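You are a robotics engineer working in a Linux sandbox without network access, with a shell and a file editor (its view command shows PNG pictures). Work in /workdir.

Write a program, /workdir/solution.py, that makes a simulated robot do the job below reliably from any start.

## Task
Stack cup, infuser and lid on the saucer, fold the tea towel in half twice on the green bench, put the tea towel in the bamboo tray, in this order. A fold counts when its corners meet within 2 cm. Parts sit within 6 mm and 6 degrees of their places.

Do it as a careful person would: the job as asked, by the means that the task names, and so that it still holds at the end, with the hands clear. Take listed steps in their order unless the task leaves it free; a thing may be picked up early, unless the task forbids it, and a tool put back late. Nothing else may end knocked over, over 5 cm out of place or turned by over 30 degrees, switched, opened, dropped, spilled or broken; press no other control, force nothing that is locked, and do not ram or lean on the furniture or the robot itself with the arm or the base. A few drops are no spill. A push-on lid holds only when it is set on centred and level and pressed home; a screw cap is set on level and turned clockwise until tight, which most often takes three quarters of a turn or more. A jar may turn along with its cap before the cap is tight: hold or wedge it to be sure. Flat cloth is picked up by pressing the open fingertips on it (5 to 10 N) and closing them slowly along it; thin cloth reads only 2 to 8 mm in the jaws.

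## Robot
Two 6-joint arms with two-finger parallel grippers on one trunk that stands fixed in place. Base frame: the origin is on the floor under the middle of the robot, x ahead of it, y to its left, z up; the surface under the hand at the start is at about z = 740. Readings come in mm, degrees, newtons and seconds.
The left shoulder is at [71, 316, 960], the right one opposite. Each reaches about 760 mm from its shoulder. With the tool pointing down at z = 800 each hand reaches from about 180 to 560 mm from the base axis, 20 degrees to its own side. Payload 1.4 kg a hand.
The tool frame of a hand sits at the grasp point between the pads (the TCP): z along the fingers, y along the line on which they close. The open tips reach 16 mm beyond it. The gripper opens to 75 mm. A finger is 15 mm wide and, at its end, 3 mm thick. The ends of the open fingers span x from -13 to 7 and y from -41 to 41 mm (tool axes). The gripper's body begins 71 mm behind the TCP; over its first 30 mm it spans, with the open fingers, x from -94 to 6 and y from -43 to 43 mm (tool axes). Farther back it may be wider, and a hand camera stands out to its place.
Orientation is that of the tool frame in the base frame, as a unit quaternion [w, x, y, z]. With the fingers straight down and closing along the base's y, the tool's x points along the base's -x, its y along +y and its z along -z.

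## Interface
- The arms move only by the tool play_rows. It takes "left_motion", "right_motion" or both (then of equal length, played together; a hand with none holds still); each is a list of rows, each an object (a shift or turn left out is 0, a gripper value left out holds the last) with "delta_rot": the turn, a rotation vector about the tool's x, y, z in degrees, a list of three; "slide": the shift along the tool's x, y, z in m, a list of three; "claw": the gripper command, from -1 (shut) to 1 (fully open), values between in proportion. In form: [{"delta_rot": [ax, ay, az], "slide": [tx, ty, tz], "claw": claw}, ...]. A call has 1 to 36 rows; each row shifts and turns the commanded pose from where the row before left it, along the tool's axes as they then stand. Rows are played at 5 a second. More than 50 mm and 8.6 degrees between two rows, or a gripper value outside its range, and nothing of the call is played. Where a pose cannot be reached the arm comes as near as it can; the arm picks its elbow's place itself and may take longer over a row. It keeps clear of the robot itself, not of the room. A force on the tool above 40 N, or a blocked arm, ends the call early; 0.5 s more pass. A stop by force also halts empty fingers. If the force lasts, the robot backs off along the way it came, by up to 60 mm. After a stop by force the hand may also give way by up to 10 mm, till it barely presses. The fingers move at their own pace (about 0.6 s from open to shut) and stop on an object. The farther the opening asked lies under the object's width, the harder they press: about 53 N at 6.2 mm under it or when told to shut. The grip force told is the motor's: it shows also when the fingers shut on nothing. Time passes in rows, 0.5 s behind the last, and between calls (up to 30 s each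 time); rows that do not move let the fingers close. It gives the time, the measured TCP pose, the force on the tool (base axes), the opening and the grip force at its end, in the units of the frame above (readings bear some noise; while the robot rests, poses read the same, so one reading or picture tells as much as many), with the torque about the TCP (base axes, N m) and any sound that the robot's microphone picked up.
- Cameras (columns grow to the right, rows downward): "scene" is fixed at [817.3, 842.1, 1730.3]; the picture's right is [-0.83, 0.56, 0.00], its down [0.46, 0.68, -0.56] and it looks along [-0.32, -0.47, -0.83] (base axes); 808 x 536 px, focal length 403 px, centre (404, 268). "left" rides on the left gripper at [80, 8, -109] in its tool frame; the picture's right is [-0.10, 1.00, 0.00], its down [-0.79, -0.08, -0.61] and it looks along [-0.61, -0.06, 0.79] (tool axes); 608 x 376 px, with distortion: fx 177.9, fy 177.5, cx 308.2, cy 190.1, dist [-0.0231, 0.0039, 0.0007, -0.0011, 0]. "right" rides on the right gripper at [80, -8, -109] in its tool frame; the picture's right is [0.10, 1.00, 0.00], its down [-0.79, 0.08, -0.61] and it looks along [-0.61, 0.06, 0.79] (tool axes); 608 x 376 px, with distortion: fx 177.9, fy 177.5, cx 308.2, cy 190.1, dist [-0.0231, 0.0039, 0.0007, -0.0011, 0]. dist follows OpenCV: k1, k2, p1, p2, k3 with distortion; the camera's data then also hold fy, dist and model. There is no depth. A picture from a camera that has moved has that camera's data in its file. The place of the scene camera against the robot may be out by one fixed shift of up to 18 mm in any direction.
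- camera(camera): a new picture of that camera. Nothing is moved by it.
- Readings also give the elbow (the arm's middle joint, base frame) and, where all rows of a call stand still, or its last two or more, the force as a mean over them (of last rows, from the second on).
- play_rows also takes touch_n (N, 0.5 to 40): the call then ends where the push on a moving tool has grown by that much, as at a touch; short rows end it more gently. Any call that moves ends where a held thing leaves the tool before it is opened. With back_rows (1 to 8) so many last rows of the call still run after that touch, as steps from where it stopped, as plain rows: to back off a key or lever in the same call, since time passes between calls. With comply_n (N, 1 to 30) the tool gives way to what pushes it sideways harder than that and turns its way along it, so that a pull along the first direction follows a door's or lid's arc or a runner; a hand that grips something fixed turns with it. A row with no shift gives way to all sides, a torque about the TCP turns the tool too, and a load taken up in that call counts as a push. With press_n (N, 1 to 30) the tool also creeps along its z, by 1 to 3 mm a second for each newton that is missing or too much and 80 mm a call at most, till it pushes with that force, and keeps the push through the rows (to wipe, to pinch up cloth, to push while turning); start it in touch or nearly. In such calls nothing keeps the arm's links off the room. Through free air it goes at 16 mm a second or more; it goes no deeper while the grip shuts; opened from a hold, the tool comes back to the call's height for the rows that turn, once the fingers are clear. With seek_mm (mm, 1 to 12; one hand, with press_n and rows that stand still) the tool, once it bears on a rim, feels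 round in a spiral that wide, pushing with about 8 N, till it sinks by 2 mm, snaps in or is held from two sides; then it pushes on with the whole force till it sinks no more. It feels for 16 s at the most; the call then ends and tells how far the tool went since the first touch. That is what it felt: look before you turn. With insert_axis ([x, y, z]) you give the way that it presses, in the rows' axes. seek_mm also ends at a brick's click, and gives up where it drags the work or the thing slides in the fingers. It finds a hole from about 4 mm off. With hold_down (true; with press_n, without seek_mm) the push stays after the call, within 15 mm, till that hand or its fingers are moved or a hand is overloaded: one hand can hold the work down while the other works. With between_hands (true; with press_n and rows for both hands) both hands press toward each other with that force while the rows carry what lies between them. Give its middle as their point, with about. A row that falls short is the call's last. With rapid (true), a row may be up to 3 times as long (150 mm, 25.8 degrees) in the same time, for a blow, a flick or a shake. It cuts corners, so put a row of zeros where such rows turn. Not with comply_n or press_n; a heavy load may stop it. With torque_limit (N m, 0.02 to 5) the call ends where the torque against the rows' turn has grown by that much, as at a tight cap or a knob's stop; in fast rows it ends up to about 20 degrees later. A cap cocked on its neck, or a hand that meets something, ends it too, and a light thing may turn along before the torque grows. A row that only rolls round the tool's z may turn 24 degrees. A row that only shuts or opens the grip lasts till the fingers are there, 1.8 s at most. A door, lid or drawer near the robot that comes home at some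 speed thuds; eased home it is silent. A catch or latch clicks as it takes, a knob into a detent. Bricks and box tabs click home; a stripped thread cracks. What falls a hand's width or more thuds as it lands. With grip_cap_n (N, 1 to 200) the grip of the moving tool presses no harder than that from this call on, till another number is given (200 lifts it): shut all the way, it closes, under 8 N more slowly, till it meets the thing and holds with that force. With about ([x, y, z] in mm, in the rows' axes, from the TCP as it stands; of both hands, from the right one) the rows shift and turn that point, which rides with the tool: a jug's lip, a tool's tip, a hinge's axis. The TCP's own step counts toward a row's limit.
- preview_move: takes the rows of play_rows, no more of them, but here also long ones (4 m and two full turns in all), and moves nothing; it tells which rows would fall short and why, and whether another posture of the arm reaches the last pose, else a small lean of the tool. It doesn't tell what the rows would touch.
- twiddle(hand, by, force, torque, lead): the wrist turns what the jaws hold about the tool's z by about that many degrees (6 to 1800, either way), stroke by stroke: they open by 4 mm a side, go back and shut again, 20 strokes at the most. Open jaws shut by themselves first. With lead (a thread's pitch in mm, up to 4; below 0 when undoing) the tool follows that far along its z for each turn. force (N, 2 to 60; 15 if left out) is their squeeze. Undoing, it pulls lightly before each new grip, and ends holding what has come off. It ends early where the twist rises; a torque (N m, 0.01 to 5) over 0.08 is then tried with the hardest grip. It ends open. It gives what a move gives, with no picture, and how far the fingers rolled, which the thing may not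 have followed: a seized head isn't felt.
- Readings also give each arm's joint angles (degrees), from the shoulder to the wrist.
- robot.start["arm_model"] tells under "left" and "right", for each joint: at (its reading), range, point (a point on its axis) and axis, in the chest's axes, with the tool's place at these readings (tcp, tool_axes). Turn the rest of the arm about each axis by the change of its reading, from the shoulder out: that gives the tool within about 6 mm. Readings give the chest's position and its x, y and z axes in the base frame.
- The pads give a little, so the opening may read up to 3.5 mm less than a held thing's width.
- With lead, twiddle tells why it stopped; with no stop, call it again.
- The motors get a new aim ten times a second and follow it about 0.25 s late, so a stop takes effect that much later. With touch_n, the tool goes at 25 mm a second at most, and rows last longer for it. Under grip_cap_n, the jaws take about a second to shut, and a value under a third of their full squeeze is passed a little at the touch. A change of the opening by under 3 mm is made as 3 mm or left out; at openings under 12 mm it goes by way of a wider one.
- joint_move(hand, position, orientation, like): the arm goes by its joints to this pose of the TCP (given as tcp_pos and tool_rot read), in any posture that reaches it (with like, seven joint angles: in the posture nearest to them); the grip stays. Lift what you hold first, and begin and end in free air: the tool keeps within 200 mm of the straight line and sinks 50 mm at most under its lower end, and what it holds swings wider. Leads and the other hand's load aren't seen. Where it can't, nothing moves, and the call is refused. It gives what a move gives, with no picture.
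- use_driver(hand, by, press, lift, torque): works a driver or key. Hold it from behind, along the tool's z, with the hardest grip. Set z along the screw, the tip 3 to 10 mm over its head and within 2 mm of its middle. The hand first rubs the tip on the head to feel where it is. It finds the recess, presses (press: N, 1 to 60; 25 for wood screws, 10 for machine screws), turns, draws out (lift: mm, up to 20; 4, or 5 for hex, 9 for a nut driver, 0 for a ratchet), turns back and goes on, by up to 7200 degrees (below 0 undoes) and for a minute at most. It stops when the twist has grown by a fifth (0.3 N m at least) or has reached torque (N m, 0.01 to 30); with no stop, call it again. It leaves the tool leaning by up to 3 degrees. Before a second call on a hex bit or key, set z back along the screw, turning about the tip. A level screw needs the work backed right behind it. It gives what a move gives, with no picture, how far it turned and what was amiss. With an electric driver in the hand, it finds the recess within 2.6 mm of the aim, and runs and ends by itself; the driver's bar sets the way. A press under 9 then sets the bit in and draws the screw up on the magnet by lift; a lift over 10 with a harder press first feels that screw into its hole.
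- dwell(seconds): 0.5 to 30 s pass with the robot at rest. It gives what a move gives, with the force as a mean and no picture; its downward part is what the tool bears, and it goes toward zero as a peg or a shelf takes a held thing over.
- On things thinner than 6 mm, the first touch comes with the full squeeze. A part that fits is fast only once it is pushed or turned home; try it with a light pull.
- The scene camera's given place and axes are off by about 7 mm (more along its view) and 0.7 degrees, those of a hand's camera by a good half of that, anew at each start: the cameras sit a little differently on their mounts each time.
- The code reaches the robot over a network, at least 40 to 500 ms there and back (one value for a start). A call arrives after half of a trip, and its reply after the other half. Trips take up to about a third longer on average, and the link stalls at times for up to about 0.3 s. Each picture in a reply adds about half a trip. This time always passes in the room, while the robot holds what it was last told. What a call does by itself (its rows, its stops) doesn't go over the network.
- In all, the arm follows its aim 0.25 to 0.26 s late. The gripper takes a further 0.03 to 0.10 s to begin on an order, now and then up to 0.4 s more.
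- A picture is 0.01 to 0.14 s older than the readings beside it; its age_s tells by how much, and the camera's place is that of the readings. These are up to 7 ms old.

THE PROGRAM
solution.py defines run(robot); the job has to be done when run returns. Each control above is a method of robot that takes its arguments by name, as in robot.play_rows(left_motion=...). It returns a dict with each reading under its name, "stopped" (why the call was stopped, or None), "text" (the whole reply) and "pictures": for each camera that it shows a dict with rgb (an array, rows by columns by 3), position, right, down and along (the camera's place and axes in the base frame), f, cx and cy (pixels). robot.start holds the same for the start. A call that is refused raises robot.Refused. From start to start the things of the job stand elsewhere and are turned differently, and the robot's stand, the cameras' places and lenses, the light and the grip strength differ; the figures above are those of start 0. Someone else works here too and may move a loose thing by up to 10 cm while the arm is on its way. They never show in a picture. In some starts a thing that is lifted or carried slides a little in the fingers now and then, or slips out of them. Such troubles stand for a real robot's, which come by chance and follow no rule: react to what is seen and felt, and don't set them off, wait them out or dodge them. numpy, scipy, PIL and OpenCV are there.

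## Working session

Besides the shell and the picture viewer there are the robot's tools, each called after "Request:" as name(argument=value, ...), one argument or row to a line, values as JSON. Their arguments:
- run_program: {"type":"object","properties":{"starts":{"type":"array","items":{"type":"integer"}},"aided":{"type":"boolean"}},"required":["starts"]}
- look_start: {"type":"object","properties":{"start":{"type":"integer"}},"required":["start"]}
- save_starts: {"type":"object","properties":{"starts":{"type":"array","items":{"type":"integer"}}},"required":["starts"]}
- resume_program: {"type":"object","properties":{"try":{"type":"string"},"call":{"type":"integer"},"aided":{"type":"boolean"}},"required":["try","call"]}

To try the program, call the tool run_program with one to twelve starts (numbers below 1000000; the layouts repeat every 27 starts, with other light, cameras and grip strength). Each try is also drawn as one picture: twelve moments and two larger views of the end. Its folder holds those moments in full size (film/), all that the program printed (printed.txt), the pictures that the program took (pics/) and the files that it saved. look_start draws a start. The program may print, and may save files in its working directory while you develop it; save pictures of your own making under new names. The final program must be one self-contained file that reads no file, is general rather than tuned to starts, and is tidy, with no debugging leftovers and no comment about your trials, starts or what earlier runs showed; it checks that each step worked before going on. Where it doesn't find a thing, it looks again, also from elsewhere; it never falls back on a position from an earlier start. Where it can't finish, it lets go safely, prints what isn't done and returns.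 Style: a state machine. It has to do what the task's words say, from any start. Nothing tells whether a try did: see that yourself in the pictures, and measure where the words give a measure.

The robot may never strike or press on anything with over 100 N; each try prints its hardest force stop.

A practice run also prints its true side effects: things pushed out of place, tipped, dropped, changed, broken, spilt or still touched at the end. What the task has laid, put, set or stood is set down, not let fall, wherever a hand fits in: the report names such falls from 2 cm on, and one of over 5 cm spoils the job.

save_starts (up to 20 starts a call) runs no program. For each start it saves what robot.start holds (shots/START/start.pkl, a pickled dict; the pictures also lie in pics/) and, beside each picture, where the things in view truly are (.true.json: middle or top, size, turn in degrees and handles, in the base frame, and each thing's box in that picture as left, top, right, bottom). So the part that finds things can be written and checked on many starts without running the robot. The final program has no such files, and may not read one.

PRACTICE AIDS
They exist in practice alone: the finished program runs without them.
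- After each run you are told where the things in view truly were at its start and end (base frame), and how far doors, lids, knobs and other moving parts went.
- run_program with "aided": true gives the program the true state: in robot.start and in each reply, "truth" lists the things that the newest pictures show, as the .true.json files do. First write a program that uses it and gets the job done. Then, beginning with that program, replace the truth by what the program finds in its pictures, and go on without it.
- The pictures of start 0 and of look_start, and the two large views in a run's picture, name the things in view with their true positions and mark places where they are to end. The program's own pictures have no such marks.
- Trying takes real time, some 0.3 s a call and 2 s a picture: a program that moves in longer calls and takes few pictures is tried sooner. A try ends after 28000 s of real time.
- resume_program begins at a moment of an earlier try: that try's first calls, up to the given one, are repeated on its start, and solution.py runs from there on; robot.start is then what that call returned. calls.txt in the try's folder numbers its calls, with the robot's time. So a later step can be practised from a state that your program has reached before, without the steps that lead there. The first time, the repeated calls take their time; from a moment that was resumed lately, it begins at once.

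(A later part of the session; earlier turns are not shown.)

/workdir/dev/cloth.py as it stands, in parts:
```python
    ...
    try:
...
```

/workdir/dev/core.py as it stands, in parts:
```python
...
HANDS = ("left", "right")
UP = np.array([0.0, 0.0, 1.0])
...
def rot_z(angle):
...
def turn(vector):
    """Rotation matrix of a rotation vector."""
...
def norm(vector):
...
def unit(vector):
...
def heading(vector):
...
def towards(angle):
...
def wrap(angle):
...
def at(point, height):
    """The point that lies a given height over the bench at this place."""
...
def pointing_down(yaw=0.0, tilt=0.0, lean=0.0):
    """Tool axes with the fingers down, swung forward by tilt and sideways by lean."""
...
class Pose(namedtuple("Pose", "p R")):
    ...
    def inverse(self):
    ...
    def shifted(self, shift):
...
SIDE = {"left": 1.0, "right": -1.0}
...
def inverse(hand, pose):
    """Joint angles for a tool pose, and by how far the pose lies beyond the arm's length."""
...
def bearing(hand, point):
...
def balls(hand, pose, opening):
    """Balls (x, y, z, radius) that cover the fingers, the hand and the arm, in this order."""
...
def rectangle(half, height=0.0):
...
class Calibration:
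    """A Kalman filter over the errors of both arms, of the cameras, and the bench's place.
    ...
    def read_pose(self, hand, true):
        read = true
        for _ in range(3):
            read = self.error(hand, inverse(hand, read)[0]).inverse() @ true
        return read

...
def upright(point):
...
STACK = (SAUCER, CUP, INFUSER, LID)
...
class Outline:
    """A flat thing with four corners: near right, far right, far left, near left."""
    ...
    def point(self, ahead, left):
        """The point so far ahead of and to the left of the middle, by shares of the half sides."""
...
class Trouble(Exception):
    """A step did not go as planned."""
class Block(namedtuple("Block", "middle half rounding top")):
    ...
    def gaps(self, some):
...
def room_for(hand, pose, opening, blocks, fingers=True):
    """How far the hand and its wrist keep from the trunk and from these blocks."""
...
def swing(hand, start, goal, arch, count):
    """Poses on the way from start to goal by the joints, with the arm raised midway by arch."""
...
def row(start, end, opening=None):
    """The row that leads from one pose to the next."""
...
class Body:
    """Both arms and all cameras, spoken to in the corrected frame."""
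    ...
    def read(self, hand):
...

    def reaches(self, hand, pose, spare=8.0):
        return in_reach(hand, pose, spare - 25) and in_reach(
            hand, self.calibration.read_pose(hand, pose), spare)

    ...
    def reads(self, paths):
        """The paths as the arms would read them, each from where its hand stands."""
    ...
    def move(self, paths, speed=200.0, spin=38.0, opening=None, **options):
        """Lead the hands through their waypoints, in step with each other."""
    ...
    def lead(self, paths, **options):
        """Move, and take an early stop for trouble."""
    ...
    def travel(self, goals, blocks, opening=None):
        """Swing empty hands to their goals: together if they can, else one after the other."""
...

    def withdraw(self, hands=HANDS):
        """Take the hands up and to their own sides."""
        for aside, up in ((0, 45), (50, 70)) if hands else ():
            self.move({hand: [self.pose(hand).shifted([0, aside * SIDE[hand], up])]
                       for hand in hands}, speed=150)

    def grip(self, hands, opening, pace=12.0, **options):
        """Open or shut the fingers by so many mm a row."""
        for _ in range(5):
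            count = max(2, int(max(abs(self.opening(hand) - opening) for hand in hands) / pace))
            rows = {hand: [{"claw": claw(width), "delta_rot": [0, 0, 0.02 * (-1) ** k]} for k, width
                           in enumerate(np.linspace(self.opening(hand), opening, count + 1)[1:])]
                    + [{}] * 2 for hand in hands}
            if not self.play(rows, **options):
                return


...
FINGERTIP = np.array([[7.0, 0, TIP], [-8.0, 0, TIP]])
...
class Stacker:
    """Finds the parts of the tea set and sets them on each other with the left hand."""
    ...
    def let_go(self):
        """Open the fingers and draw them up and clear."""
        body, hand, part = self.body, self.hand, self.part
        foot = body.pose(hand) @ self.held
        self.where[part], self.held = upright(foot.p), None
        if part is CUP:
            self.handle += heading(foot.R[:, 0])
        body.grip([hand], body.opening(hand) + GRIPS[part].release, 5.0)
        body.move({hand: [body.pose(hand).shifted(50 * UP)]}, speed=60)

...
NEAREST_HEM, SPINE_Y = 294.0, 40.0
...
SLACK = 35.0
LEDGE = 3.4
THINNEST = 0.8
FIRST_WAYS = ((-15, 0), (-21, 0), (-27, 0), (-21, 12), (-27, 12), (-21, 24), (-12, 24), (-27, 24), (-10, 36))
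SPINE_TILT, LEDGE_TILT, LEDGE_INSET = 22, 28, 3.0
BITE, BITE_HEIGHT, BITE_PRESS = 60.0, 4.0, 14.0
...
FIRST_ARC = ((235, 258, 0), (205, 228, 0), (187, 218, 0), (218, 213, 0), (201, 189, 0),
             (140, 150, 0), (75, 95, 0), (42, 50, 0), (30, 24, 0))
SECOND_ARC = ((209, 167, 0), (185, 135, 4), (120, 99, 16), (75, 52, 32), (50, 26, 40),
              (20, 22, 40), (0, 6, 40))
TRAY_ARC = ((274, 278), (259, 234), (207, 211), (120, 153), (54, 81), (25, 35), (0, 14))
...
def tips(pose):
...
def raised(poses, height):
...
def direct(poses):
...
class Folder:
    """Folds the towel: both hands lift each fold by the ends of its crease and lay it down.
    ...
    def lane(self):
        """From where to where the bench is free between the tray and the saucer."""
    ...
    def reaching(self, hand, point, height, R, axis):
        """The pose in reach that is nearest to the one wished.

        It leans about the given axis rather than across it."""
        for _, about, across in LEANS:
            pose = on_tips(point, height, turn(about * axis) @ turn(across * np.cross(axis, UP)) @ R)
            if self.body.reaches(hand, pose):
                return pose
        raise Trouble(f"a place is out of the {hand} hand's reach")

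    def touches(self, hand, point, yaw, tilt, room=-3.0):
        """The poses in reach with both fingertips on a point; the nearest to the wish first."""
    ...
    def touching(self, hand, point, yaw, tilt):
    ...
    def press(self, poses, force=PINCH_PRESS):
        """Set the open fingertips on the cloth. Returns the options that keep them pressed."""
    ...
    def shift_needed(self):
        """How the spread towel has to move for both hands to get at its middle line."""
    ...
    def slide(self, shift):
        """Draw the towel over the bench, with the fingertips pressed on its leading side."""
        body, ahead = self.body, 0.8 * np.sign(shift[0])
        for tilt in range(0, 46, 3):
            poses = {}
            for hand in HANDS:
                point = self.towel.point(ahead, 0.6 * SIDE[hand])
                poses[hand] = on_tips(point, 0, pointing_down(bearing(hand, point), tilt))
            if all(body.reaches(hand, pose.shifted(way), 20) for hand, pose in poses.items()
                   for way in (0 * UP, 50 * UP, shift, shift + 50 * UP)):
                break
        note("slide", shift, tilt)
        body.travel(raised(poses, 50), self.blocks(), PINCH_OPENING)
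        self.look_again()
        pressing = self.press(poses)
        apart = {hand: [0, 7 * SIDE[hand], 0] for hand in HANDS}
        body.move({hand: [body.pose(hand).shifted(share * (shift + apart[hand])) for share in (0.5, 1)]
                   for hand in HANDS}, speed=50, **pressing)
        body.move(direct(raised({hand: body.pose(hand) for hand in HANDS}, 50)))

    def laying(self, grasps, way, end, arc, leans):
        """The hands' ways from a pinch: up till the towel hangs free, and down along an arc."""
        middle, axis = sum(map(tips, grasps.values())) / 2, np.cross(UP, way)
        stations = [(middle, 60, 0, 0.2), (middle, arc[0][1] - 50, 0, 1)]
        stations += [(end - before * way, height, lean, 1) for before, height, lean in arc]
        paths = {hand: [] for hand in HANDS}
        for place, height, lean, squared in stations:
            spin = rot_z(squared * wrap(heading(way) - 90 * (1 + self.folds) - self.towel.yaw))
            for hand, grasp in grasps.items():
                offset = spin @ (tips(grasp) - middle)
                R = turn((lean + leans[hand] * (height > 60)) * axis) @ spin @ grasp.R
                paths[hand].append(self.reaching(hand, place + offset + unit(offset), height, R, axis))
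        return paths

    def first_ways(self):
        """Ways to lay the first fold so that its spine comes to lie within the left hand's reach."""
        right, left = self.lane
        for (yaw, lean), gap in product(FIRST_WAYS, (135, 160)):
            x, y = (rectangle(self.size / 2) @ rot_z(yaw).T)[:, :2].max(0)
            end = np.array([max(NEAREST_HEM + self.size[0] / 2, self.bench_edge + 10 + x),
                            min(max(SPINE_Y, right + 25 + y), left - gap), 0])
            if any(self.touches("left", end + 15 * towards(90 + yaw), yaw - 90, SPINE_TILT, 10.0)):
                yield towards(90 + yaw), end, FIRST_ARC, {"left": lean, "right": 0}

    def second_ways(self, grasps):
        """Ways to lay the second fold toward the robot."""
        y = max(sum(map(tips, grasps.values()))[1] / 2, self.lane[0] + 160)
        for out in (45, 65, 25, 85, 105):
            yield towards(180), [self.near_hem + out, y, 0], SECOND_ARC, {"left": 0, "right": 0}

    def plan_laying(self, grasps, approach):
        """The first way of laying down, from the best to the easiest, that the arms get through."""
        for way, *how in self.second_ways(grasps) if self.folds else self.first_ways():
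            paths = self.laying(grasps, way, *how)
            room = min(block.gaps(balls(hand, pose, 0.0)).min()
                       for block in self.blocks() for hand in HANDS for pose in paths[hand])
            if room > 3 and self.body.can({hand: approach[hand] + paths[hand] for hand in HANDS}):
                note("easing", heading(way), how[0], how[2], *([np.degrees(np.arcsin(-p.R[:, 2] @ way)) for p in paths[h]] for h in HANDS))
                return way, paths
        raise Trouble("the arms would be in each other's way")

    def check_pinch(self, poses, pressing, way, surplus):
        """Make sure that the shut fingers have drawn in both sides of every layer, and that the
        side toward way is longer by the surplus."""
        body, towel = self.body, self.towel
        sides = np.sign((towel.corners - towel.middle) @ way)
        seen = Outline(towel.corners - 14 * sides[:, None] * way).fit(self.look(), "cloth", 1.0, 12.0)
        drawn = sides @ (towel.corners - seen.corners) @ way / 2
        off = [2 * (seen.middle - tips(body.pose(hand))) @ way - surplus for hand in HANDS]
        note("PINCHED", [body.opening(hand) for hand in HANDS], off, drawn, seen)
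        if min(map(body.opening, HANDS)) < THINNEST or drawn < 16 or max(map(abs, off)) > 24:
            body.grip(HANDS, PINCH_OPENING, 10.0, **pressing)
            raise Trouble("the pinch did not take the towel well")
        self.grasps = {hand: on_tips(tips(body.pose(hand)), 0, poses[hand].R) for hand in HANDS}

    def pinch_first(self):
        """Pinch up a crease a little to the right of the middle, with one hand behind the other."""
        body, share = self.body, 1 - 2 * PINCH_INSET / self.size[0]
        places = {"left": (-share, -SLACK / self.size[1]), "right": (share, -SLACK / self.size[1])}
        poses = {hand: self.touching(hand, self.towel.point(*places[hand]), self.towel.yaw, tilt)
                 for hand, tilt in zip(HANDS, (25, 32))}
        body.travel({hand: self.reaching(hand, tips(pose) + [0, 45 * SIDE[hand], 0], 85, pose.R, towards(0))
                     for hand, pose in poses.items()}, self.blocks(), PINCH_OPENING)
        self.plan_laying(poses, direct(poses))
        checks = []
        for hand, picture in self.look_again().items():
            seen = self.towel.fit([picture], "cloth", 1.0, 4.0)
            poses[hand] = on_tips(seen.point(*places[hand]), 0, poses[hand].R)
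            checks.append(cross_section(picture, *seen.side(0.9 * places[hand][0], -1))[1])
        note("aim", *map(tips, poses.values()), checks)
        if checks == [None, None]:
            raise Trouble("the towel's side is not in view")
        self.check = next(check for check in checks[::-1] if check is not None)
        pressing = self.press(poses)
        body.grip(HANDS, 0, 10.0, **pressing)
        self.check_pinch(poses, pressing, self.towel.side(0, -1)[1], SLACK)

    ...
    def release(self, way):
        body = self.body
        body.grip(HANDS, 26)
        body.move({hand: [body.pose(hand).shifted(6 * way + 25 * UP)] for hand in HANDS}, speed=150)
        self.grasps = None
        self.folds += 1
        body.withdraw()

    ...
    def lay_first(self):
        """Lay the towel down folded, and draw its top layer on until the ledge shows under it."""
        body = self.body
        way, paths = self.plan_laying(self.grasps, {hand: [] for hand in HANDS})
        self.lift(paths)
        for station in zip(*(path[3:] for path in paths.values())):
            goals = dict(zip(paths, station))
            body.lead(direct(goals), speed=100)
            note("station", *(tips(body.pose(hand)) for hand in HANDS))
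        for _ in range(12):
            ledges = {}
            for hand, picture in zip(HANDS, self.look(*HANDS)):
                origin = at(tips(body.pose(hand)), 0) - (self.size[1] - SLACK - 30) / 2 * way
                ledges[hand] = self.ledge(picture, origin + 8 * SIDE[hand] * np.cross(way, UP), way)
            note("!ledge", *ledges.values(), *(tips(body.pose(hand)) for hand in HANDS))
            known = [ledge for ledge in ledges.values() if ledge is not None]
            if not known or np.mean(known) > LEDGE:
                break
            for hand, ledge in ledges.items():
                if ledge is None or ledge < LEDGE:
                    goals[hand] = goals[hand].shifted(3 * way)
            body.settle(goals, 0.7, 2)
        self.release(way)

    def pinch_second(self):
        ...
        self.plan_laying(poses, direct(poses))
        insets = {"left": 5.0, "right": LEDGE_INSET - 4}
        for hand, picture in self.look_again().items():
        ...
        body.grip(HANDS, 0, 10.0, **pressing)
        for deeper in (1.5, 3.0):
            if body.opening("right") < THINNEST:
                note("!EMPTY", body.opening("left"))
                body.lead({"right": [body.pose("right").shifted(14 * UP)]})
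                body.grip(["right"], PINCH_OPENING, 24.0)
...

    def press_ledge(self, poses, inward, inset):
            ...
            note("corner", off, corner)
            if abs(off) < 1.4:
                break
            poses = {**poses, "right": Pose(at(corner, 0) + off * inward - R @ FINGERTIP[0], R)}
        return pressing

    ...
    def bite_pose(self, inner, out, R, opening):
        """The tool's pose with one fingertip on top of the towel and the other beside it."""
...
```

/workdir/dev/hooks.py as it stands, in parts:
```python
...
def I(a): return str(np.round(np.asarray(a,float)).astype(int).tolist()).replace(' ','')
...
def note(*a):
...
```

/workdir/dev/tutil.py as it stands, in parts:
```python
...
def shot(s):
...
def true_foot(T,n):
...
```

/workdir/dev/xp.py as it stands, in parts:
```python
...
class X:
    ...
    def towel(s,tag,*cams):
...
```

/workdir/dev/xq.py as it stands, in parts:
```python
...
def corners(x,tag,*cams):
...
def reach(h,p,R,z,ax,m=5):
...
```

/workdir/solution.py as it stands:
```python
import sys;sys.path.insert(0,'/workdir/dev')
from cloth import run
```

```bash
cd /workdir
python3 - <<'EOF'
def sub(f,a,b,n=1):
    s=open(f).read(); assert s.count(a)>=1,(f,a); assert n==0 or s.count(a)==n,(f,a,s.count(a)); open(f,'w').write(s.replace(a,b))
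def rep(f,a,b,new):
    s=open(f).read(); i=s.index(a); j=s.index(b,i) if b else len(s); open(f,'w').write(s[:i]+new+s[j:])
D='src/d_outlines.py';E='src/e_body.py';F='src/f_stack.py';G='src/g_towel.py';H='src/h_job.py'
sub(E,"def reaches(self, hand, pose, spare=8.0):","def reaches(self, hand, pose, spare=17.0):")
rep(E,"    def withdraw(","    def grip(",'''    def step(self, shifts, speed=150.0):
        """Shift the hands, drawing them in where an arm would else come to be stretched out."""
        paths = {}
        for hand, shift in shifts.items():
            pose = self.pose(hand).shifted(shift)
            beyond = inverse(hand, self.calibration.read_pose(hand, pose))[1] + 10
            paths[hand] = [pose.shifted(-max(0, beyond) * towards(bearing(hand, pose.p)))]
        return self.move(paths, speed)

    def withdraw(self, hands=HANDS):
        """Take the hands up and to their own sides."""
        for aside, up in ((0, 45), (50, 70)) if hands else ():
            self.step({hand: [0, aside * SIDE[hand], up] for hand in hands})

''')
sub(F,"body.move({hand: [body.pose(hand).shifted(50 * UP)]}, speed=60)","body.step({hand: 50 * UP}, 60)")
sub(G,"body.move(direct(raised({hand: body.pose(hand) for hand in HANDS}, 50)))","body.step({hand: 50 * UP for hand in HANDS})")
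sub(G,"body.move({hand: [body.pose(hand).shifted(6 * way + 25 * UP)] for hand in HANDS}, speed=150)","body.step({hand: 6 * way + 25 * UP for hand in HANDS})")
sub(G,"""body.lead({"right": [body.pose("right").shifted(14 * UP)]})""","""body.step({"right": 14 * UP})""")
sub(G,"""            if self.body.reaches(hand, pose):
                return pose
        raise Trouble(f"a place""","""            if self.body.reaches(hand, pose, 24.0 if height < 30 else 12.0):
                return pose
        raise Trouble(f"a place""")
rep(G,"FIRST_WAYS =","SPINE_TILT,",'''# How the first fold may be laid, the best first: turned, with a lean, farther out, farther right.
FIRST_WAYS = sorted(product(range(-15, -46, -6), (0, 12, 24), (0, 25, 50, 75), (0, 25, 50)),
                    key=lambda way: np.dot(way, (-1, 1.5, 0.3, 0.3)))
''')
sub(G,"22, 28, 3.0","22, 28, 2.2")
sub(G,"LEDGE = 3.4","LEDGE = 3.9")
rep(G,"    def first_ways(","    def check_pinch(",'''    def first_ways(self):
        """Ways to lay the first fold so that its spine comes to lie within the left hand's reach."""
        right, left = self.lane
        for yaw, lean, out, aside in FIRST_WAYS:
            way, (x, y, _) = towards(90 + yaw), (rectangle(self.size / 2) @ rot_z(yaw).T).max(0)
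            end = np.array([max(NEAREST_HEM + self.size[0] / 2 + out, self.bench_edge + 10 + x),
                            min(max(SPINE_Y, right + 25 + y), left - 135) - aside, 0])
            if (end[1] - y > right
                    and any(self.touches("left", end + 15 * way, yaw - 90, SPINE_TILT, 10.0))):
                note("way", yaw, lean, out, aside)
                yield way, end, FIRST_ARC, {"left": lean, "right": 0}

    def second_ways(self):
        """Ways to lay the second fold toward the robot."""
        y = max(sum(map(tips, self.grasps.values()))[1] / 2, self.lane[0] + 160)
        for aside, out in product((0, -40, 40), (45, 65, 25, 85, 105)):
            yield towards(180), [self.near_hem + out, y + aside, 0], SECOND_ARC, {"left": 0, "right": 0}

    def plan_laying(self, ways):
        """The first of these ways of laying down that the arms get through, and the hands' paths."""
        for way, *how in ways:
            paths = self.laying(way, *how)
            if paths and self.body.can(paths):
                note("easing", heading(way), how[0], how[2], *([np.degrees(np.arcsin(-p.R[:, 2] @ way)) for p in paths[h]] for h in HANDS))
                return way, paths
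        raise Trouble("the arms would be in each other's way")

''')
rep(G,"    def laying(","    def first_ways(",'''    def laying(self, way, end, arc, leans):
        """The hands' ways from their pinch: up till the towel hangs free, and down along an arc.

        None if they are out of reach, or too near to something."""
        middle, axis = sum(map(tips, self.grasps.values())) / 2, np.cross(UP, way)
        stations = [(middle, 60, 0, 0.2), (middle, arc[0][1] - 50, 0, 1)]
        stations += [(end - before * way, height, lean, 1) for before, height, lean in arc]
        paths, blocks = {hand: [] for hand in HANDS}, self.blocks()
        for (place, height, lean, squared), (hand, grasp) in product(stations, self.grasps.items()):
            spin = rot_z(squared * wrap(heading(way) - 90 * (1 + self.folds) - self.towel.yaw))
            offset = spin @ (tips(grasp) - middle)
            R = turn((lean + leans[hand] * (height > 60)) * axis) @ spin @ grasp.R
            try:
                pose = self.reaching(hand, place + offset + unit(offset), height, R, axis)
            except Trouble:
                return None
            if min(block.gaps(balls(hand, pose, 0.0)).min() for block in blocks) < 3:
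                return None
            paths[hand].append(pose)
        return paths

''')
sub(G,"        self.plan_laying(poses, direct(poses))\n","",2)
s=open(G).read()
a="self.plan_laying(self.grasps, {hand: [] for hand in HANDS})"
s=s.replace(a,"self.plan_laying(self.first_ways())",1).replace(a,"self.plan_laying(self.second_ways())",1);open(G,'w').write(s)
sub(G,"LEDGE_INSET - 4}","LEDGE_INSET - 3}")
sub(G,"""        for _ in range(3):
            pressing = self.press(poses)""","""        for tolerance in np.linspace(0.7, 1.3, 7):
            pressing = self.press(poses)""")
sub(G,"""            if abs(off) < 1.4:
                break
            poses = {**poses, "right": Pose(at(corner, 0) + off * inward - R @ FINGERTIP[0], R)}""","""            if abs(off) < tolerance:
                break
            aim = at(corner, 0) + (off - OVERRUN) * inward
            poses = {**poses, "right": Pose(aim - R @ FINGERTIP[0], R)}""")
sub(G,"THINNEST = 0.8\n","THINNEST = 0.8\nOVERRUN = 1.3\n")
sub(G,"for deeper in (1.5, 3.0):","for deeper in (1.0, 2.0):")
EOF
python3 dev/build.py
cat > dev/plan3.py <<'EOF'
import sys,time;sys.path.insert(0,'/workdir/dev')
from tutil import *
import core
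from hooks import I
L=[]
core.note=lambda *a:L.append(a)
def room_between(left, right):
    some, others = balls("left", left, 0.0)[:, None], balls("right", right, 0.0)
    return (norm(some[..., :3] - others[:, :3]) - some[..., 3] - others[:, 3]).min()
def tilt(p): return np.degrees(np.arccos(-p.R[2,2]))
def plan(s,body,real=False):
    d,T=shot(s);b=np.array(T['green bench']['top'],float);t0=time.time()
    keep=body.calibration;body.calibration=Calibration(b[:2]);st=Stacker(body);f=Folder(body,st)
    p=true_foot(T,'saucer')
    for part in STACK: st.where[part]=upright(at(p,part.seat))
    st.handle=90
    C=np.array(T['tea towel']['own_corners'],float);C[:,2]=740;f.towel=Outline(C);f.tray=Outline(rectangle([150,112.5])+b+[-150,-370,0]);f.size=np.array([314,456.])
    sh=f.shift_needed();f.towel=Outline(C+sh);o=f'{s} b{I(b[:2])} t{I(f.towel.middle[:2])} s{I(p[:2])}'
    can=body.can;n=[0]
    try:
      for k in (0,1):
        f.folds=k;L.clear();t=f.towel
        if k==0:
            share=1-70/314;P={h:f.touching(h,t.point(a*share,-35/456),t.yaw,tl) for h,a,tl in zip(HANDS,(-1,1),(25,32))}
            H={h:f.reaching(h,tips(q)+[0,45*SIDE[h],0],85,q.R,towards(0)) for h,q in P.items()}
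        else: P={"left":f.touching("left",t.point(0,1),t.yaw-90,22),"right":f.touching("right",t.point(0,-1),t.yaw+90,28)};H=raised(P,50)
        o+=f"\n   tilt {I([tilt(q) for q in P.values()])} yaw {I([heading(q.R[:,1])-90-t.yaw for q in P.values()])} room {min(room_for(h,P[h],48,f.blocks()) for h in HANDS):.0f}"
        if real:
            ap={h:swing(h,body.pose(h),H[h],6,6)+[P[h]] for h in HANDS}
            if not can(ap): o+=' PINCH-NO '+body.robot.preview_move(**{h+'_motion':[row(a,c) for a,c in zip(q,q[1:])] for h,q in body.reads(ap).items()})['text'][:150]
            def c2(paths): n[0]+=1;return can({h:ap[h]+paths[h] for h in HANDS})
            body.can=c2
        f.grasps=P;ways=f.second_ways() if k else f.first_ways()
        way,paths=f.plan_laying(ways);e=L[-1];w=[l[1:] for l in L if l[0]=='way']
        o+=f" n{n[0]} {w[-1] if w else ''} end{I(e[2][:2])} L{I(e[4][2::2])} R{I(e[5][2::2])} tilts {I([tilt(paths[h][-1]) for h in HANDS])} mut {min(room_between(a,c) for a,c in zip(*paths.values())):.0f}"
        if real and k==0:
            for _ in range(2):
                try: f.plan_laying(ways);o+=f" next n{n[0]} {[l[1:] for l in L if l[0]=='way'][-1]}"
                except Trouble: o+=' no more'
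        n[0]=0;body.can=can
        e=sum(tips(paths[h][-1]) for h in HANDS)/2
        f.towel=Outline(rectangle([158,114])@rot_z(heading(way)-90).T+at(e-75*way,0)) if k==0 else Outline(rectangle([78,113])+at(e+[70,0,0],0))
      f.folds=2;L.clear();out=f.diagonal;q=f.touching('right',f.towel.corners[1],heading(out)+90,0);R=q.R;inner=f.towel.corners[1]-60*out
      o+=f"\n   bite tilt {tilt(q):.0f} {[int(body.reaches('right',f.bite_pose(inner,out,R,w))) for w in (74,6)]} room {room_for('right',f.bite_pose(inner,out,R,64),64,f.blocks()):.0f}"
      way=rot_z(-90)@out;end=f.tray.middle+(norm(f.size)/4-50)*way
      A=[f.reaching('right',end-s_*way,h,rot_z(-90)@R,np.cross(UP,way)) for s_,h in TRAY_ARC];o+=f" tray {I([tilt(a) for a in A][::2])} room {min(room_for('right',a,10,[]) for a in A):.0f}"
    except Trouble as e: o+=f' TROUBLE {e}'
    body.can=can;body.calibration=keep;print(o,f'{time.time()-t0:.0f}s')
def run(robot):
    b=Body(robot);b.travel({h:Pose(np.array([330,-30+220.*SIDE[h],970]),pointing_down(-10*SIDE[h])) for h in HANDS},[],48)
    q=eval(open('/workdir/dev/queue.txt').read());import os;k=int(os.getcwd().split('start')[-1])%2
    for s in list(q)[k::2]: plan(s,b,True)
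if __name__=='__main__':
    body=Body.__new__(Body);body.calibration=None;body.can=lambda P:min(room_between(a,c) for a,c in zip(*P.values()))>-20
    for s in (map(int,sys.argv[1].split(',')) if len(sys.argv)>1 else range(27)): plan(s,body)
EOF
python3 dev/plan3.py 4,7,23; echo 'range(27)' > dev/queue.txt; printf "import sys;sys.path.insert(0,'/workdir/dev')\nfrom plan3 import run\n" > solution.py
```

```text
4 b[545,-200] t[458,-172] s[438,134]
   tilt [37,32] yaw [0,0] room 1 n0 (-27, 0, 0, 0) end[451,-63] L[6,0,0,0,0] R[0,0,0,0,0] tilts [37,32] mut -12
   tilt [24,28] yaw [-90,90] room 48 n0  end[339,-157] L[18,15,36,36] R[4,14,35,31] tilts [46,44] mut 135
   bite tilt 0 [1, 1] room 163 tray [52,28,0,0] room 133 0s
7 b[545,50] t[452,55] s[441,368]
   tilt [25,38] yaw [0,0] room 13 n0 (-21, 0, 0, 0) end[451,87] L[0,0,0,0,0] R[0,0,0,0,-3] tilts [25,38] mut -18
   tilt [22,28] yaw [-90,90] room 28 n0  end[339,-11] L[7,15,37,37] R[4,14,35,35] tilts [45,47] mut 131
   bite tilt 0 [1, 1] room 60 tray [24,8,0,0] room 89 0s
23 b[645,-150] t[458,-129] s[557,174]
   tilt [25,32] yaw [0,0] room 15 n0 (-15, 12, 0, 25) end[516,-48] L[32,18,18,11,0] R[0,0,0,0,-3] tilts [25,32] mut -1
   tilt [40,28] yaw [-84,90] room 7 n0  end[355,-150] L[13,16,33,33] R[7,14,35,35] tilts [57,47] mut 167
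   bite tilt 0 [1, 1] room 121 tray [60,48,4,0] room 196 1s
```

Request:
run_program(
  starts=[4,5],
  aided=true,
)

```text
start 4: the program ran to its end; ended at 19 s after 96 calls; force stops 0; side effects: none; picture: runs/130_start4/film.png
truly, at the start (base frame, mm): saucer middle [438.0, 134.0, 748.0], turned 90.0 degrees; infuser cup middle [281.0, 247.0, 776.0], turned 86.0 degrees; steel infuser middle [660.0, 63.0, 769.0], turned 37.0 degrees; cup lid middle [560.0, 215.0, 755.0], turned -119.0 degrees; tea towel middle [385.0, -203.0, 741.0], its own corners [[236.0, -434.0, 741.0], [547.0, -428.0, 741.0], [536.0, 30.0, 741.0], [222.0, 21.0, 743.0]], 98% lying open; green bench top [545.0, -200.0, 740.0], turned -90.0 degrees; linen tray top [395.0, -570.0, 745.0], turned -90.0 degrees
truly, at the end (base frame, mm): saucer middle [438.0, 134.0, 748.0], turned 90.0 degrees; infuser cup middle [281.0, 247.0, 776.0], turned 86.0 degrees; steel infuser middle [660.0, 63.0, 769.0], turned 37.0 degrees; cup lid middle [560.0, 215.0, 755.0], turned -119.0 degrees; tea towel middle [385.0, -203.0, 741.0], its own corners [[236.0, -434.0, 741.0], [547.0, -428.0, 741.0], [536.0, 30.0, 741.0], [222.0, 21.0, 743.0]], 98% lying open; green bench top [545.0, -200.0, 740.0], turned -90.0 degrees; linen tray top [395.0, -570.0, 745.0], turned -90.0 degrees; bamboo tray middle [395.0, -570.0, 755.0], turned -90.0 degrees
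0] t[458,13] s[454,385]
   tilt [25,32] yaw [0,0] room 15 n1 (-15, 0, 0, 0) end[466,40] L[11,0,0,0,0] R[0,0,0,0,-3] tilts [25,32] mut -25 next n2 (-21, 0, 0, 0) next n3 (-15, 0, 0, 25)
   tilt [22,28] yaw [-90,90] room 28 n1  end[339,-61] L[11,15,37,37] R[4,14,35,31] tilts [45,44] mut 131
   bite tilt 0 [1, 1] room 60 tray [36,16,0,0] room 138 3s
16 b[595,0] t[442,-9] s[516,313]
   tilt [25,32] yaw [0,0] room -0 n1 (-15, 0, 0, 0) end[466,40] L[11,0,0,0,0] R[0,0,0,0,-3] tilts [25,32] mut -25 next n2 (-21, 0, 0, 0) next n3 (-15, 0, 0, 25)
   tilt [22,28] yaw [-90,90] room 28 n1  end[339,-61] L[11,15,37,37] R[4,14,35,31] tilts [45,44] mut 131
   bite tilt 0 [1, 1] room 60 tray [36,16,0,0] room 138 3s
18 b[545,-100] t[458,-94] s[483,215]
   tilt [25,32] yaw [0,0] room 16 n1 (-15, 0, 0, 0) end[451,18] L[14,0,0,0,0] R[0,0,0,0,0] tilts [25,32] mut -22 next n2 (-21, 0, 0, 0) next n3 (-15, 0, 0, 25)
   tilt [22,28] yaw [-90,90] room 5 n1  end[339,-84] L[11,15,37,37] R[4,14,35,31] tilts [45,44] mut 131
   bite tilt 0 [1, 1] room 137 tray [32,12,0,0] room 89 3s
20 b[495,-50] t[458,-46] s[359,265]
   tilt [25,32] yaw [0,0] room 14 n1 (-15, 0, 0, 0) end[451,40] L[7,0,0,0,0] R[0,0,0,0,0] tilts [25,32] mut -23 next n2 (-21, 0, 0, 0) next n3 (-15, 0, 0, 25)
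   tilt [22,28] yaw [-90,90] room 28 n1  end[339,-61] L[11,15,37,37] R[4,14,35,31] tilts [45,44] mut 131
   bite tilt 0 [1, 1] room 110 tray [20,4,0,0] room 40 3s
22 b[545,0] t[460,31] s[382,490]
   tilt [25,32] yaw [0,0] room 20 n1 (-15, 0, 0, 0) end[451,40] L[7,0,0,0,0] R[0,0,0,0,0] tilts [25,32] mut -23 next n2 (-21, 0, 0, 0) next n3 (-15, 0, 0, 25)
   tilt [22,28] yaw [-90,90] room 28 n1  end[339,-61] L[11,15,37,37] R[4,14,35,31] tilts [45,44] mut 131
   bite tilt 0 [1, 1] room 60 tray [28,8,0,0] room 89 3s
24 b[595,-100] t[445,-90] s[469,238]
   tilt [25,32] yaw [0,0] room 2 n1 (-15, 0, 0, 0) end[466,40] L[11,0,0,0,0] R[0,0,0,0,-3] tilts [25,32] mut -25 next n2 (-21, 0, 0, 0) next n3 (-15, 0, 0, 25)
   tilt [22,28] yaw [-90,90] room 14 n1  end[339,-61] L[11,15,37,37] R[4,14,35,31] tilts [45,44] mut 131
   bite tilt 0 [1, 1] room 159 tray [44,24,0,0] room 138 3s
26 b[495,-100] t[458,-90] s[366,341]
   tilt [25,32] yaw [0,0] room 15 n1 (-15, 0, 0, 0) end[451,40] L[7,0,0,0,0] R[0,0,0,0,0] tilts [25,32] mut -23 next n2 (-21, 0, 0, 0) next n3 (-15, 0, 0, 25)
   tilt [22,28] yaw [-90,90] room 49 n1  end[339,-61] L[11,15,37,37] R[4,14,35,31] tilts [45,44] mut 131
   bite tilt 0 [1, 1] room 159 tray [24,4,0,0] room 40 3s

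start 5: the program ran to its end; ended at 44 s after 80 calls; force stops 0; side effects: none; picture: runs/130_start5/film.png
truly, at the start (base frame, mm): saucer middle [473.0, 415.0, 748.0], turned -103.0 degrees; infuser cup middle [319.0, 376.0, 776.0], turned 65.0 degrees; steel infuser middle [652.0, 495.0, 769.0], turned -136.0 degrees; cup lid middle [688.0, 261.0, 755.0], turned -98.0 degrees; tea towel middle [427.0, 63.0, 741.0], its own corners [[295.0, -177.0, 741.0], [604.0, -150.0, 741.0], [561.0, 306.0, 741.0], [249.0, 275.0, 743.0]], 99% lying open; green bench top [595.0, 50.0, 740.0], turned -90.0 degrees; linen tray top [445.0, -320.0, 745.0], turned -90.0 degrees; bamboo tray middle [445.0, -320.0, 755.0], turned -90.0 degrees
truly, at the end (base frame, mm): saucer middle [473.0, 415.0, 748.0], turned -103.0 degrees; infuser cup middle [319.0, 376.0, 776.0], turned 65.0 degrees; steel infuser middle [652.0, 495.0, 769.0], turned -136.0 degrees; cup lid middle [688.0, 261.0, 755.0], turned -98.0 degrees; tea towel middle [427.0, 63.0, 741.0], its own corners [[295.0, -177.0, 741.0], [604.0, -150.0, 741.0], [561.0, 306.0, 741.0], [249.0, 275.0, 743.0]], 99% lying open; green bench top [595.0, 50.0, 740.0], turned -90.0 degrees; linen tray top [445.0, -320.0, 745.0], turned -90.0 degrees; bamboo tray middle [445.0, -320.0, 755.0], turned -90.0 degrees
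48] s[355,435]
   tilt [25,32] yaw [0,0] room 2 n1 (-15, 0, 0, 0) end[466,40] L[11,0,0,0,0] R[0,0,0,0,-3] tilts [25,32] mut -26 next n2 (-21, 0, 0, 0) next n3 (-15, 0, 0, 25)
   tilt [22,28] yaw [-90,90] room 28 n1  end[339,-61] L[11,15,37,37] R[4,14,35,31] tilts [45,44] mut 131
   bite tilt 0 [1, 1] room 109 tray [40,20,0,0] room 138 4s
15 b[495,-50] t[458,-20] s[374,298]
   tilt [25,32] yaw [0,0] room 17 n1 (-15, 0, 0, 0) end[451,40] L[7,0,0,0,0] R[0,0,0,0,0] tilts [25,32] mut -23 next n2 (-21, 0, 0, 0) next n3 (-15, 0, 0, 25)
   tilt [22,28] yaw [-90,90] room 28 n1  end[339,-61] L[11,15,37,37] R[4,14,35,31] tilts [45,44] mut 131
   bite tilt 0 [1, 1] room 110 tray [20,4,0,0] room 40 6s
17 b[545,0] t[458,-3] s[460,343]
   tilt [25,32] yaw [0,0] room 16 n1 (-15, 0, 0, 0) end[451,40] L[7,0,0,0,0] R[0,0,0,0,0] tilts [25,32] mut -23 next n2 (-21, 0, 0, 0) next n3 (-15, 0, 0, 25)
   tilt [22,28] yaw [-90,90] room 28 n1  end[339,-61] L[11,15,37,37] R[4,14,35,31] tilts [45,44] mut 131
   bite tilt 0 [1, 1] room 60 tray [28,8,0,0] room 89 5s
19 b[545,-50] t[458,-59] s[400,442]
   tilt [25,32] yaw [0,0] room 15 n1 (-15, 0, 0, 0) end[451,40] L[7,0,0,0,0] R[0,0,0,0,0] tilts [25,32] mut -23 next n2 (-21, 0, 0, 0) next n3 (-15, 0, 0, 25)
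   tilt [22,28] yaw [-90,90] room 28 n1  end[339,-61] L[11,15,37,37] R[4,14,35,31] tilts [45,44] mut 131
   bite tilt 0 [1, 1] room 109 tray [28,8,0,0] room 89 5s
21 b[595,-100] t[460,-95] s[493,241]
   tilt [25,32] yaw [0,0] room 17 n1 (-15, 0, 0, 0) end[466,40] L[11,0,0,0,0] R[0,0,0,0,-3] tilts [25,32] mut -26 next n2 (-21, 0, 0, 0) next n3 (-15, 0, 0, 25)
   tilt [22,28] yaw [-90,90] room 9 n1  end[339,-61] L[11,15,37,37] R[4,14,35,31] tilts [45,44] mut 131
   bite tilt 0 [1, 1] room 159 tray [44,24,0,0] room 138 5s
23 b[645,-150] t[458,-129] s[557,174]
   tilt [25,32] yaw [0,0] room 15 n1 (-15, 0, 0, 25) end[516,-48] L[32,18,18,0,0] R[0,0,0,0,-3] tilts [25,32] mut -30 next n2 (-15, 0, 0, 50) next n3 (-15, 0, 25, 25)
   tilt [40,28] yaw [-84,90] room 7 n1  end[355,-150] L[13,16,33,33] R[7,14,35,35] tilts [57,47] mut 167
   bite tilt 0 [1, 1] room 121 tray [60,48,4,0] room 196 5s
25 b[545,-50] t[458,-35] s[457,272]
   tilt [25,32] yaw [0,0] room 16 n1 (-15, 0, 0, 0) end[451,40] L[7,0,0,0,0] R[0,0,0,0,0] tilts [25,32] mut -23 next n2 (-21, 0, 0, 0) next n3 (-15, 0, 0, 25)
   tilt [22,28] yaw [-90,90] room 28 n1  end[339,-61] L[11,15,37,37] R[4,14,35,31] tilts [45,44] mut 131
   bite tilt 0 [1, 1] room 109 tray [28,8,0,0] room 89 5s
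```

```bash
cd /workdir; cat runs/130_start4/printed.txt | head -32 | cut -c1-200 | grep -v bite; cat runs/130_start5/printed.txt | head -28 | cut -c1-200 | grep -v bite
```

```text
0 b[595,50] t[458,46] s[477,398]
   tilt [25,36] yaw [0,0] room 14 n1 (-15, 0, 0, 0) end[466,78] L[0,0,0,0,0] R[0,0,0,0,-6] tilts [25,37] mut -33 next n2 (-21, 0, 0, 0) next n3 (-15, 0, 25, 0)
   tilt [22,28] yaw [-90,90] room 28 n1  end[339,-23] L[7,15,37,37] R[4,14,35,35] tilts [45,47] mut 131
2 b[545,50] t[458,50] s[454,390]
   tilt [25,38] yaw [0,0] room 15 n1 (-15, 0, 0, 0) end[451,78] L[0,0,0,0,0] R[0,0,0,0,-3] tilts [25,38] mut -33 next n2 (-21, 0, 0, 0) next n3 (-15, 0, 25, 0)
   tilt [22,28] yaw [-90,90] room 28 n1  end[339,-23] L[7,15,37,37] R[4,14,35,35] tilts [45,47] mut 131
4 b[545,-200] t[458,-172] s[438,134]
   tilt [37,32] yaw [0,0] room 1 n5 (-27, 0, 0, 0) end[451,-63] L[6,0,0,0,0] R[0,0,0,0,0] tilts [37,32] mut -12 next n12 (-33, 0, 0, 0) next n13 (-27, 0, 0, 25)
   tilt [24,28] yaw [-90,90] room 48 n1  end[339,-157] L[18,15,36,36] R[4,14,35,31] tilts [46,44] mut 135
6 b[545,-50] t[458,-55] s[333,410]
   tilt [25,32] yaw [0,0] room 15 n1 (-15, 0, 0, 0) end[451,40] L[7,0,0,0,0] R[0,0,0,0,0] tilts [25,32] mut -22 next n2 (-21, 0, 0, 0) next n3 (-15, 0, 0, 25)
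   tilt [22,28] yaw [-90,90] room 28 n1  end[339,-61] L[11,15,37,37] R[4,14,35,31] tilts [45,44] mut 131
8 b[545,-50] t[458,-56] s[486,256]
   tilt [25,32] yaw [0,0] room 14 n1 (-15, 0, 0, 0) end[451,40] L[7,0,0,0,0] R[0,0,0,0,0] tilts [25,32] mut -23 next n2 (-21, 0, 0, 0) next n3 (-15, 0, 0, 25)
   tilt [22,28] yaw [-90,90] room 24 n1  end[339,-61] L[11,15,37,37] R[4,14,35,31] tilts [45,44] mut 131
10 b[595,0] t[443,15] s[479,338]
   tilt [25,32] yaw [0,0] room 2 n1 (-15, 0, 0, 0) end[466,40] L[11,0,0,0,0] R[0,0,0,0,-3] tilts [25,32] mut -26 next n2 (-21, 0, 0, 0) next n3 (-15, 0, 0, 25)
   tilt [22,28] yaw [-90,90] room 28 n1  end[339,-61] L[11,15,37,37] R[4,14,35,31] tilts [45,44] mut 131
12 b[545,-100] t[458,-90] s[291,284]
   tilt [25,32] yaw [0,0] room 15 n1 (-15, 0, 0, 0) end[451,40] L[7,0,0,0,0] R[0,0,0,0,0] tilts [25,32] mut -23 next n2 (-21, 0, 0, 0) next n3 (-15, 0, 0, 25)
   tilt [22,28] yaw [-90,90] room 49 n1  end[339,-61] L[11,15,37,37] R[4,14,35,31] tilts [45,44] mut 131
14 b[595,0] t[458,13] s[454,385]
   tilt [25,32] yaw [0,0] room 15 n1 (-15, 0, 0, 0) end[466,40] L[11,0,0,0,0] R[0,0,0,0,-3] tilts [25,32] mut -25 next n2 (-21, 0, 0, 0) next n3 (-15, 0, 0, 25)
   tilt [22,28] yaw [-90,90] room 28 n1  end[339,-61] L[11,15,37,37] R[4,14,35,31] tilts [45,44] mut 131
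1 b[495,-50] t[458,-52] s[372,409]
   tilt [25,32] yaw [0,0] room 15 n1 (-15, 0, 0, 0) end[451,40] L[7,0,0,0,0] R[0,0,0,0,0] tilts [25,32] mut -23 next n2 (-21, 0, 0, 0) next n3 (-15, 0, 0, 25)
   tilt [22,28] yaw [-90,90] room 28 n1  end[339,-61] L[11,15,37,37] R[4,14,35,31] tilts [45,44] mut 131
3 b[545,0] t[471,16] s[475,334]
   tilt [25,36] yaw [0,0] room 29 n1 (-15, 0, 0, 0) end[451,40] L[7,0,0,0,0] R[0,0,0,0,0] tilts [25,36] mut -28 next n2 (-21, 0, 0, 0) next n3 (-15, 0, 0, 25)
   tilt [22,28] yaw [-90,90] room 28 n1  end[339,-61] L[11,15,37,37] R[4,14,35,31] tilts [45,44] mut 131
5 b[595,50] t[457,50] s[473,415]
   tilt [25,38] yaw [0,0] room 17 n1 (-15, 0, 0, 0) end[466,78] L[0,0,0,0,0] R[0,0,0,0,-6] tilts [25,39] mut -35 next n2 (-21, 0, 0, 0) next n3 (-15, 0, 25, 0)
   tilt [22,28] yaw [-90,90] room 28 n1  end[339,-23] L[7,15,37,37] R[4,14,35,35] tilts [45,47] mut 131
7 b[545,50] t[452,55] s[441,368]
   tilt [25,38] yaw [0,0] room 13 n1 (-15, 0, 0, 0) end[451,78] L[0,0,0,0,0] R[0,0,0,0,-3] tilts [25,38] mut -33 next n2 (-21, 0, 0, 0) next n3 (-15, 0, 25, 0)
   tilt [22,28] yaw [-90,90] room 28 n1  end[339,-23] L[7,15,37,37] R[4,14,35,35] tilts [45,47] mut 131
9 b[495,0] t[458,18] s[403,325]
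   tilt [25,32] yaw [0,0] room 15 n1 (-15, 0, 0, 0) end[451,40] L[7,0,0,0,0] R[0,0,0,0,0] tilts [25,32] mut -23 next n2 (-21, 0, 0, 0) next n3 (-15, 0, 0, 25)
   tilt [22,28] yaw [-90,90] room 28 n1  end[339,-61] L[11,15,37,37] R[4,14,35,31] tilts [45,44] mut 131
11 b[495,-50] t[458,-20] s[363,295]
   tilt [25,32] yaw [0,0] room 15 n1 (-15, 0, 0, 0) end[451,40] L[7,0,0,0,0] R[0,0,0,0,0] tilts [25,32] mut -23 next n2 (-21, 0, 0, 0) next n3 (-15, 0, 0, 25)
   tilt [22,28] yaw [-90,90] room 28 n1  end[339,-61] L[11,15,37,37] R[4,14,35,31] tilts [45,44] mut 131
13 b[595,-50] t[441,-48] s[355,435]
   tilt [25,32] yaw [0,0] room 2 n1 (-15, 0, 0, 0) end[466,40] L[11,0,0,0,0] R[0,0,0,0,-3] tilts [25,32] mut -26 next n2 (-21, 0, 0, 0) next n3 (-15, 0, 0, 25)
   tilt [22,28] yaw [-90,90] room 28 n1  end[339,-61] L[11,15,37,37] R[4,14,35,31] tilts [45,44] mut 131
```

```bash
cd /workdir; printf "import sys;sys.path.insert(0,'/workdir/dev')\nfrom cloth import run\n" > solution.py
```

```text
(no output)
```

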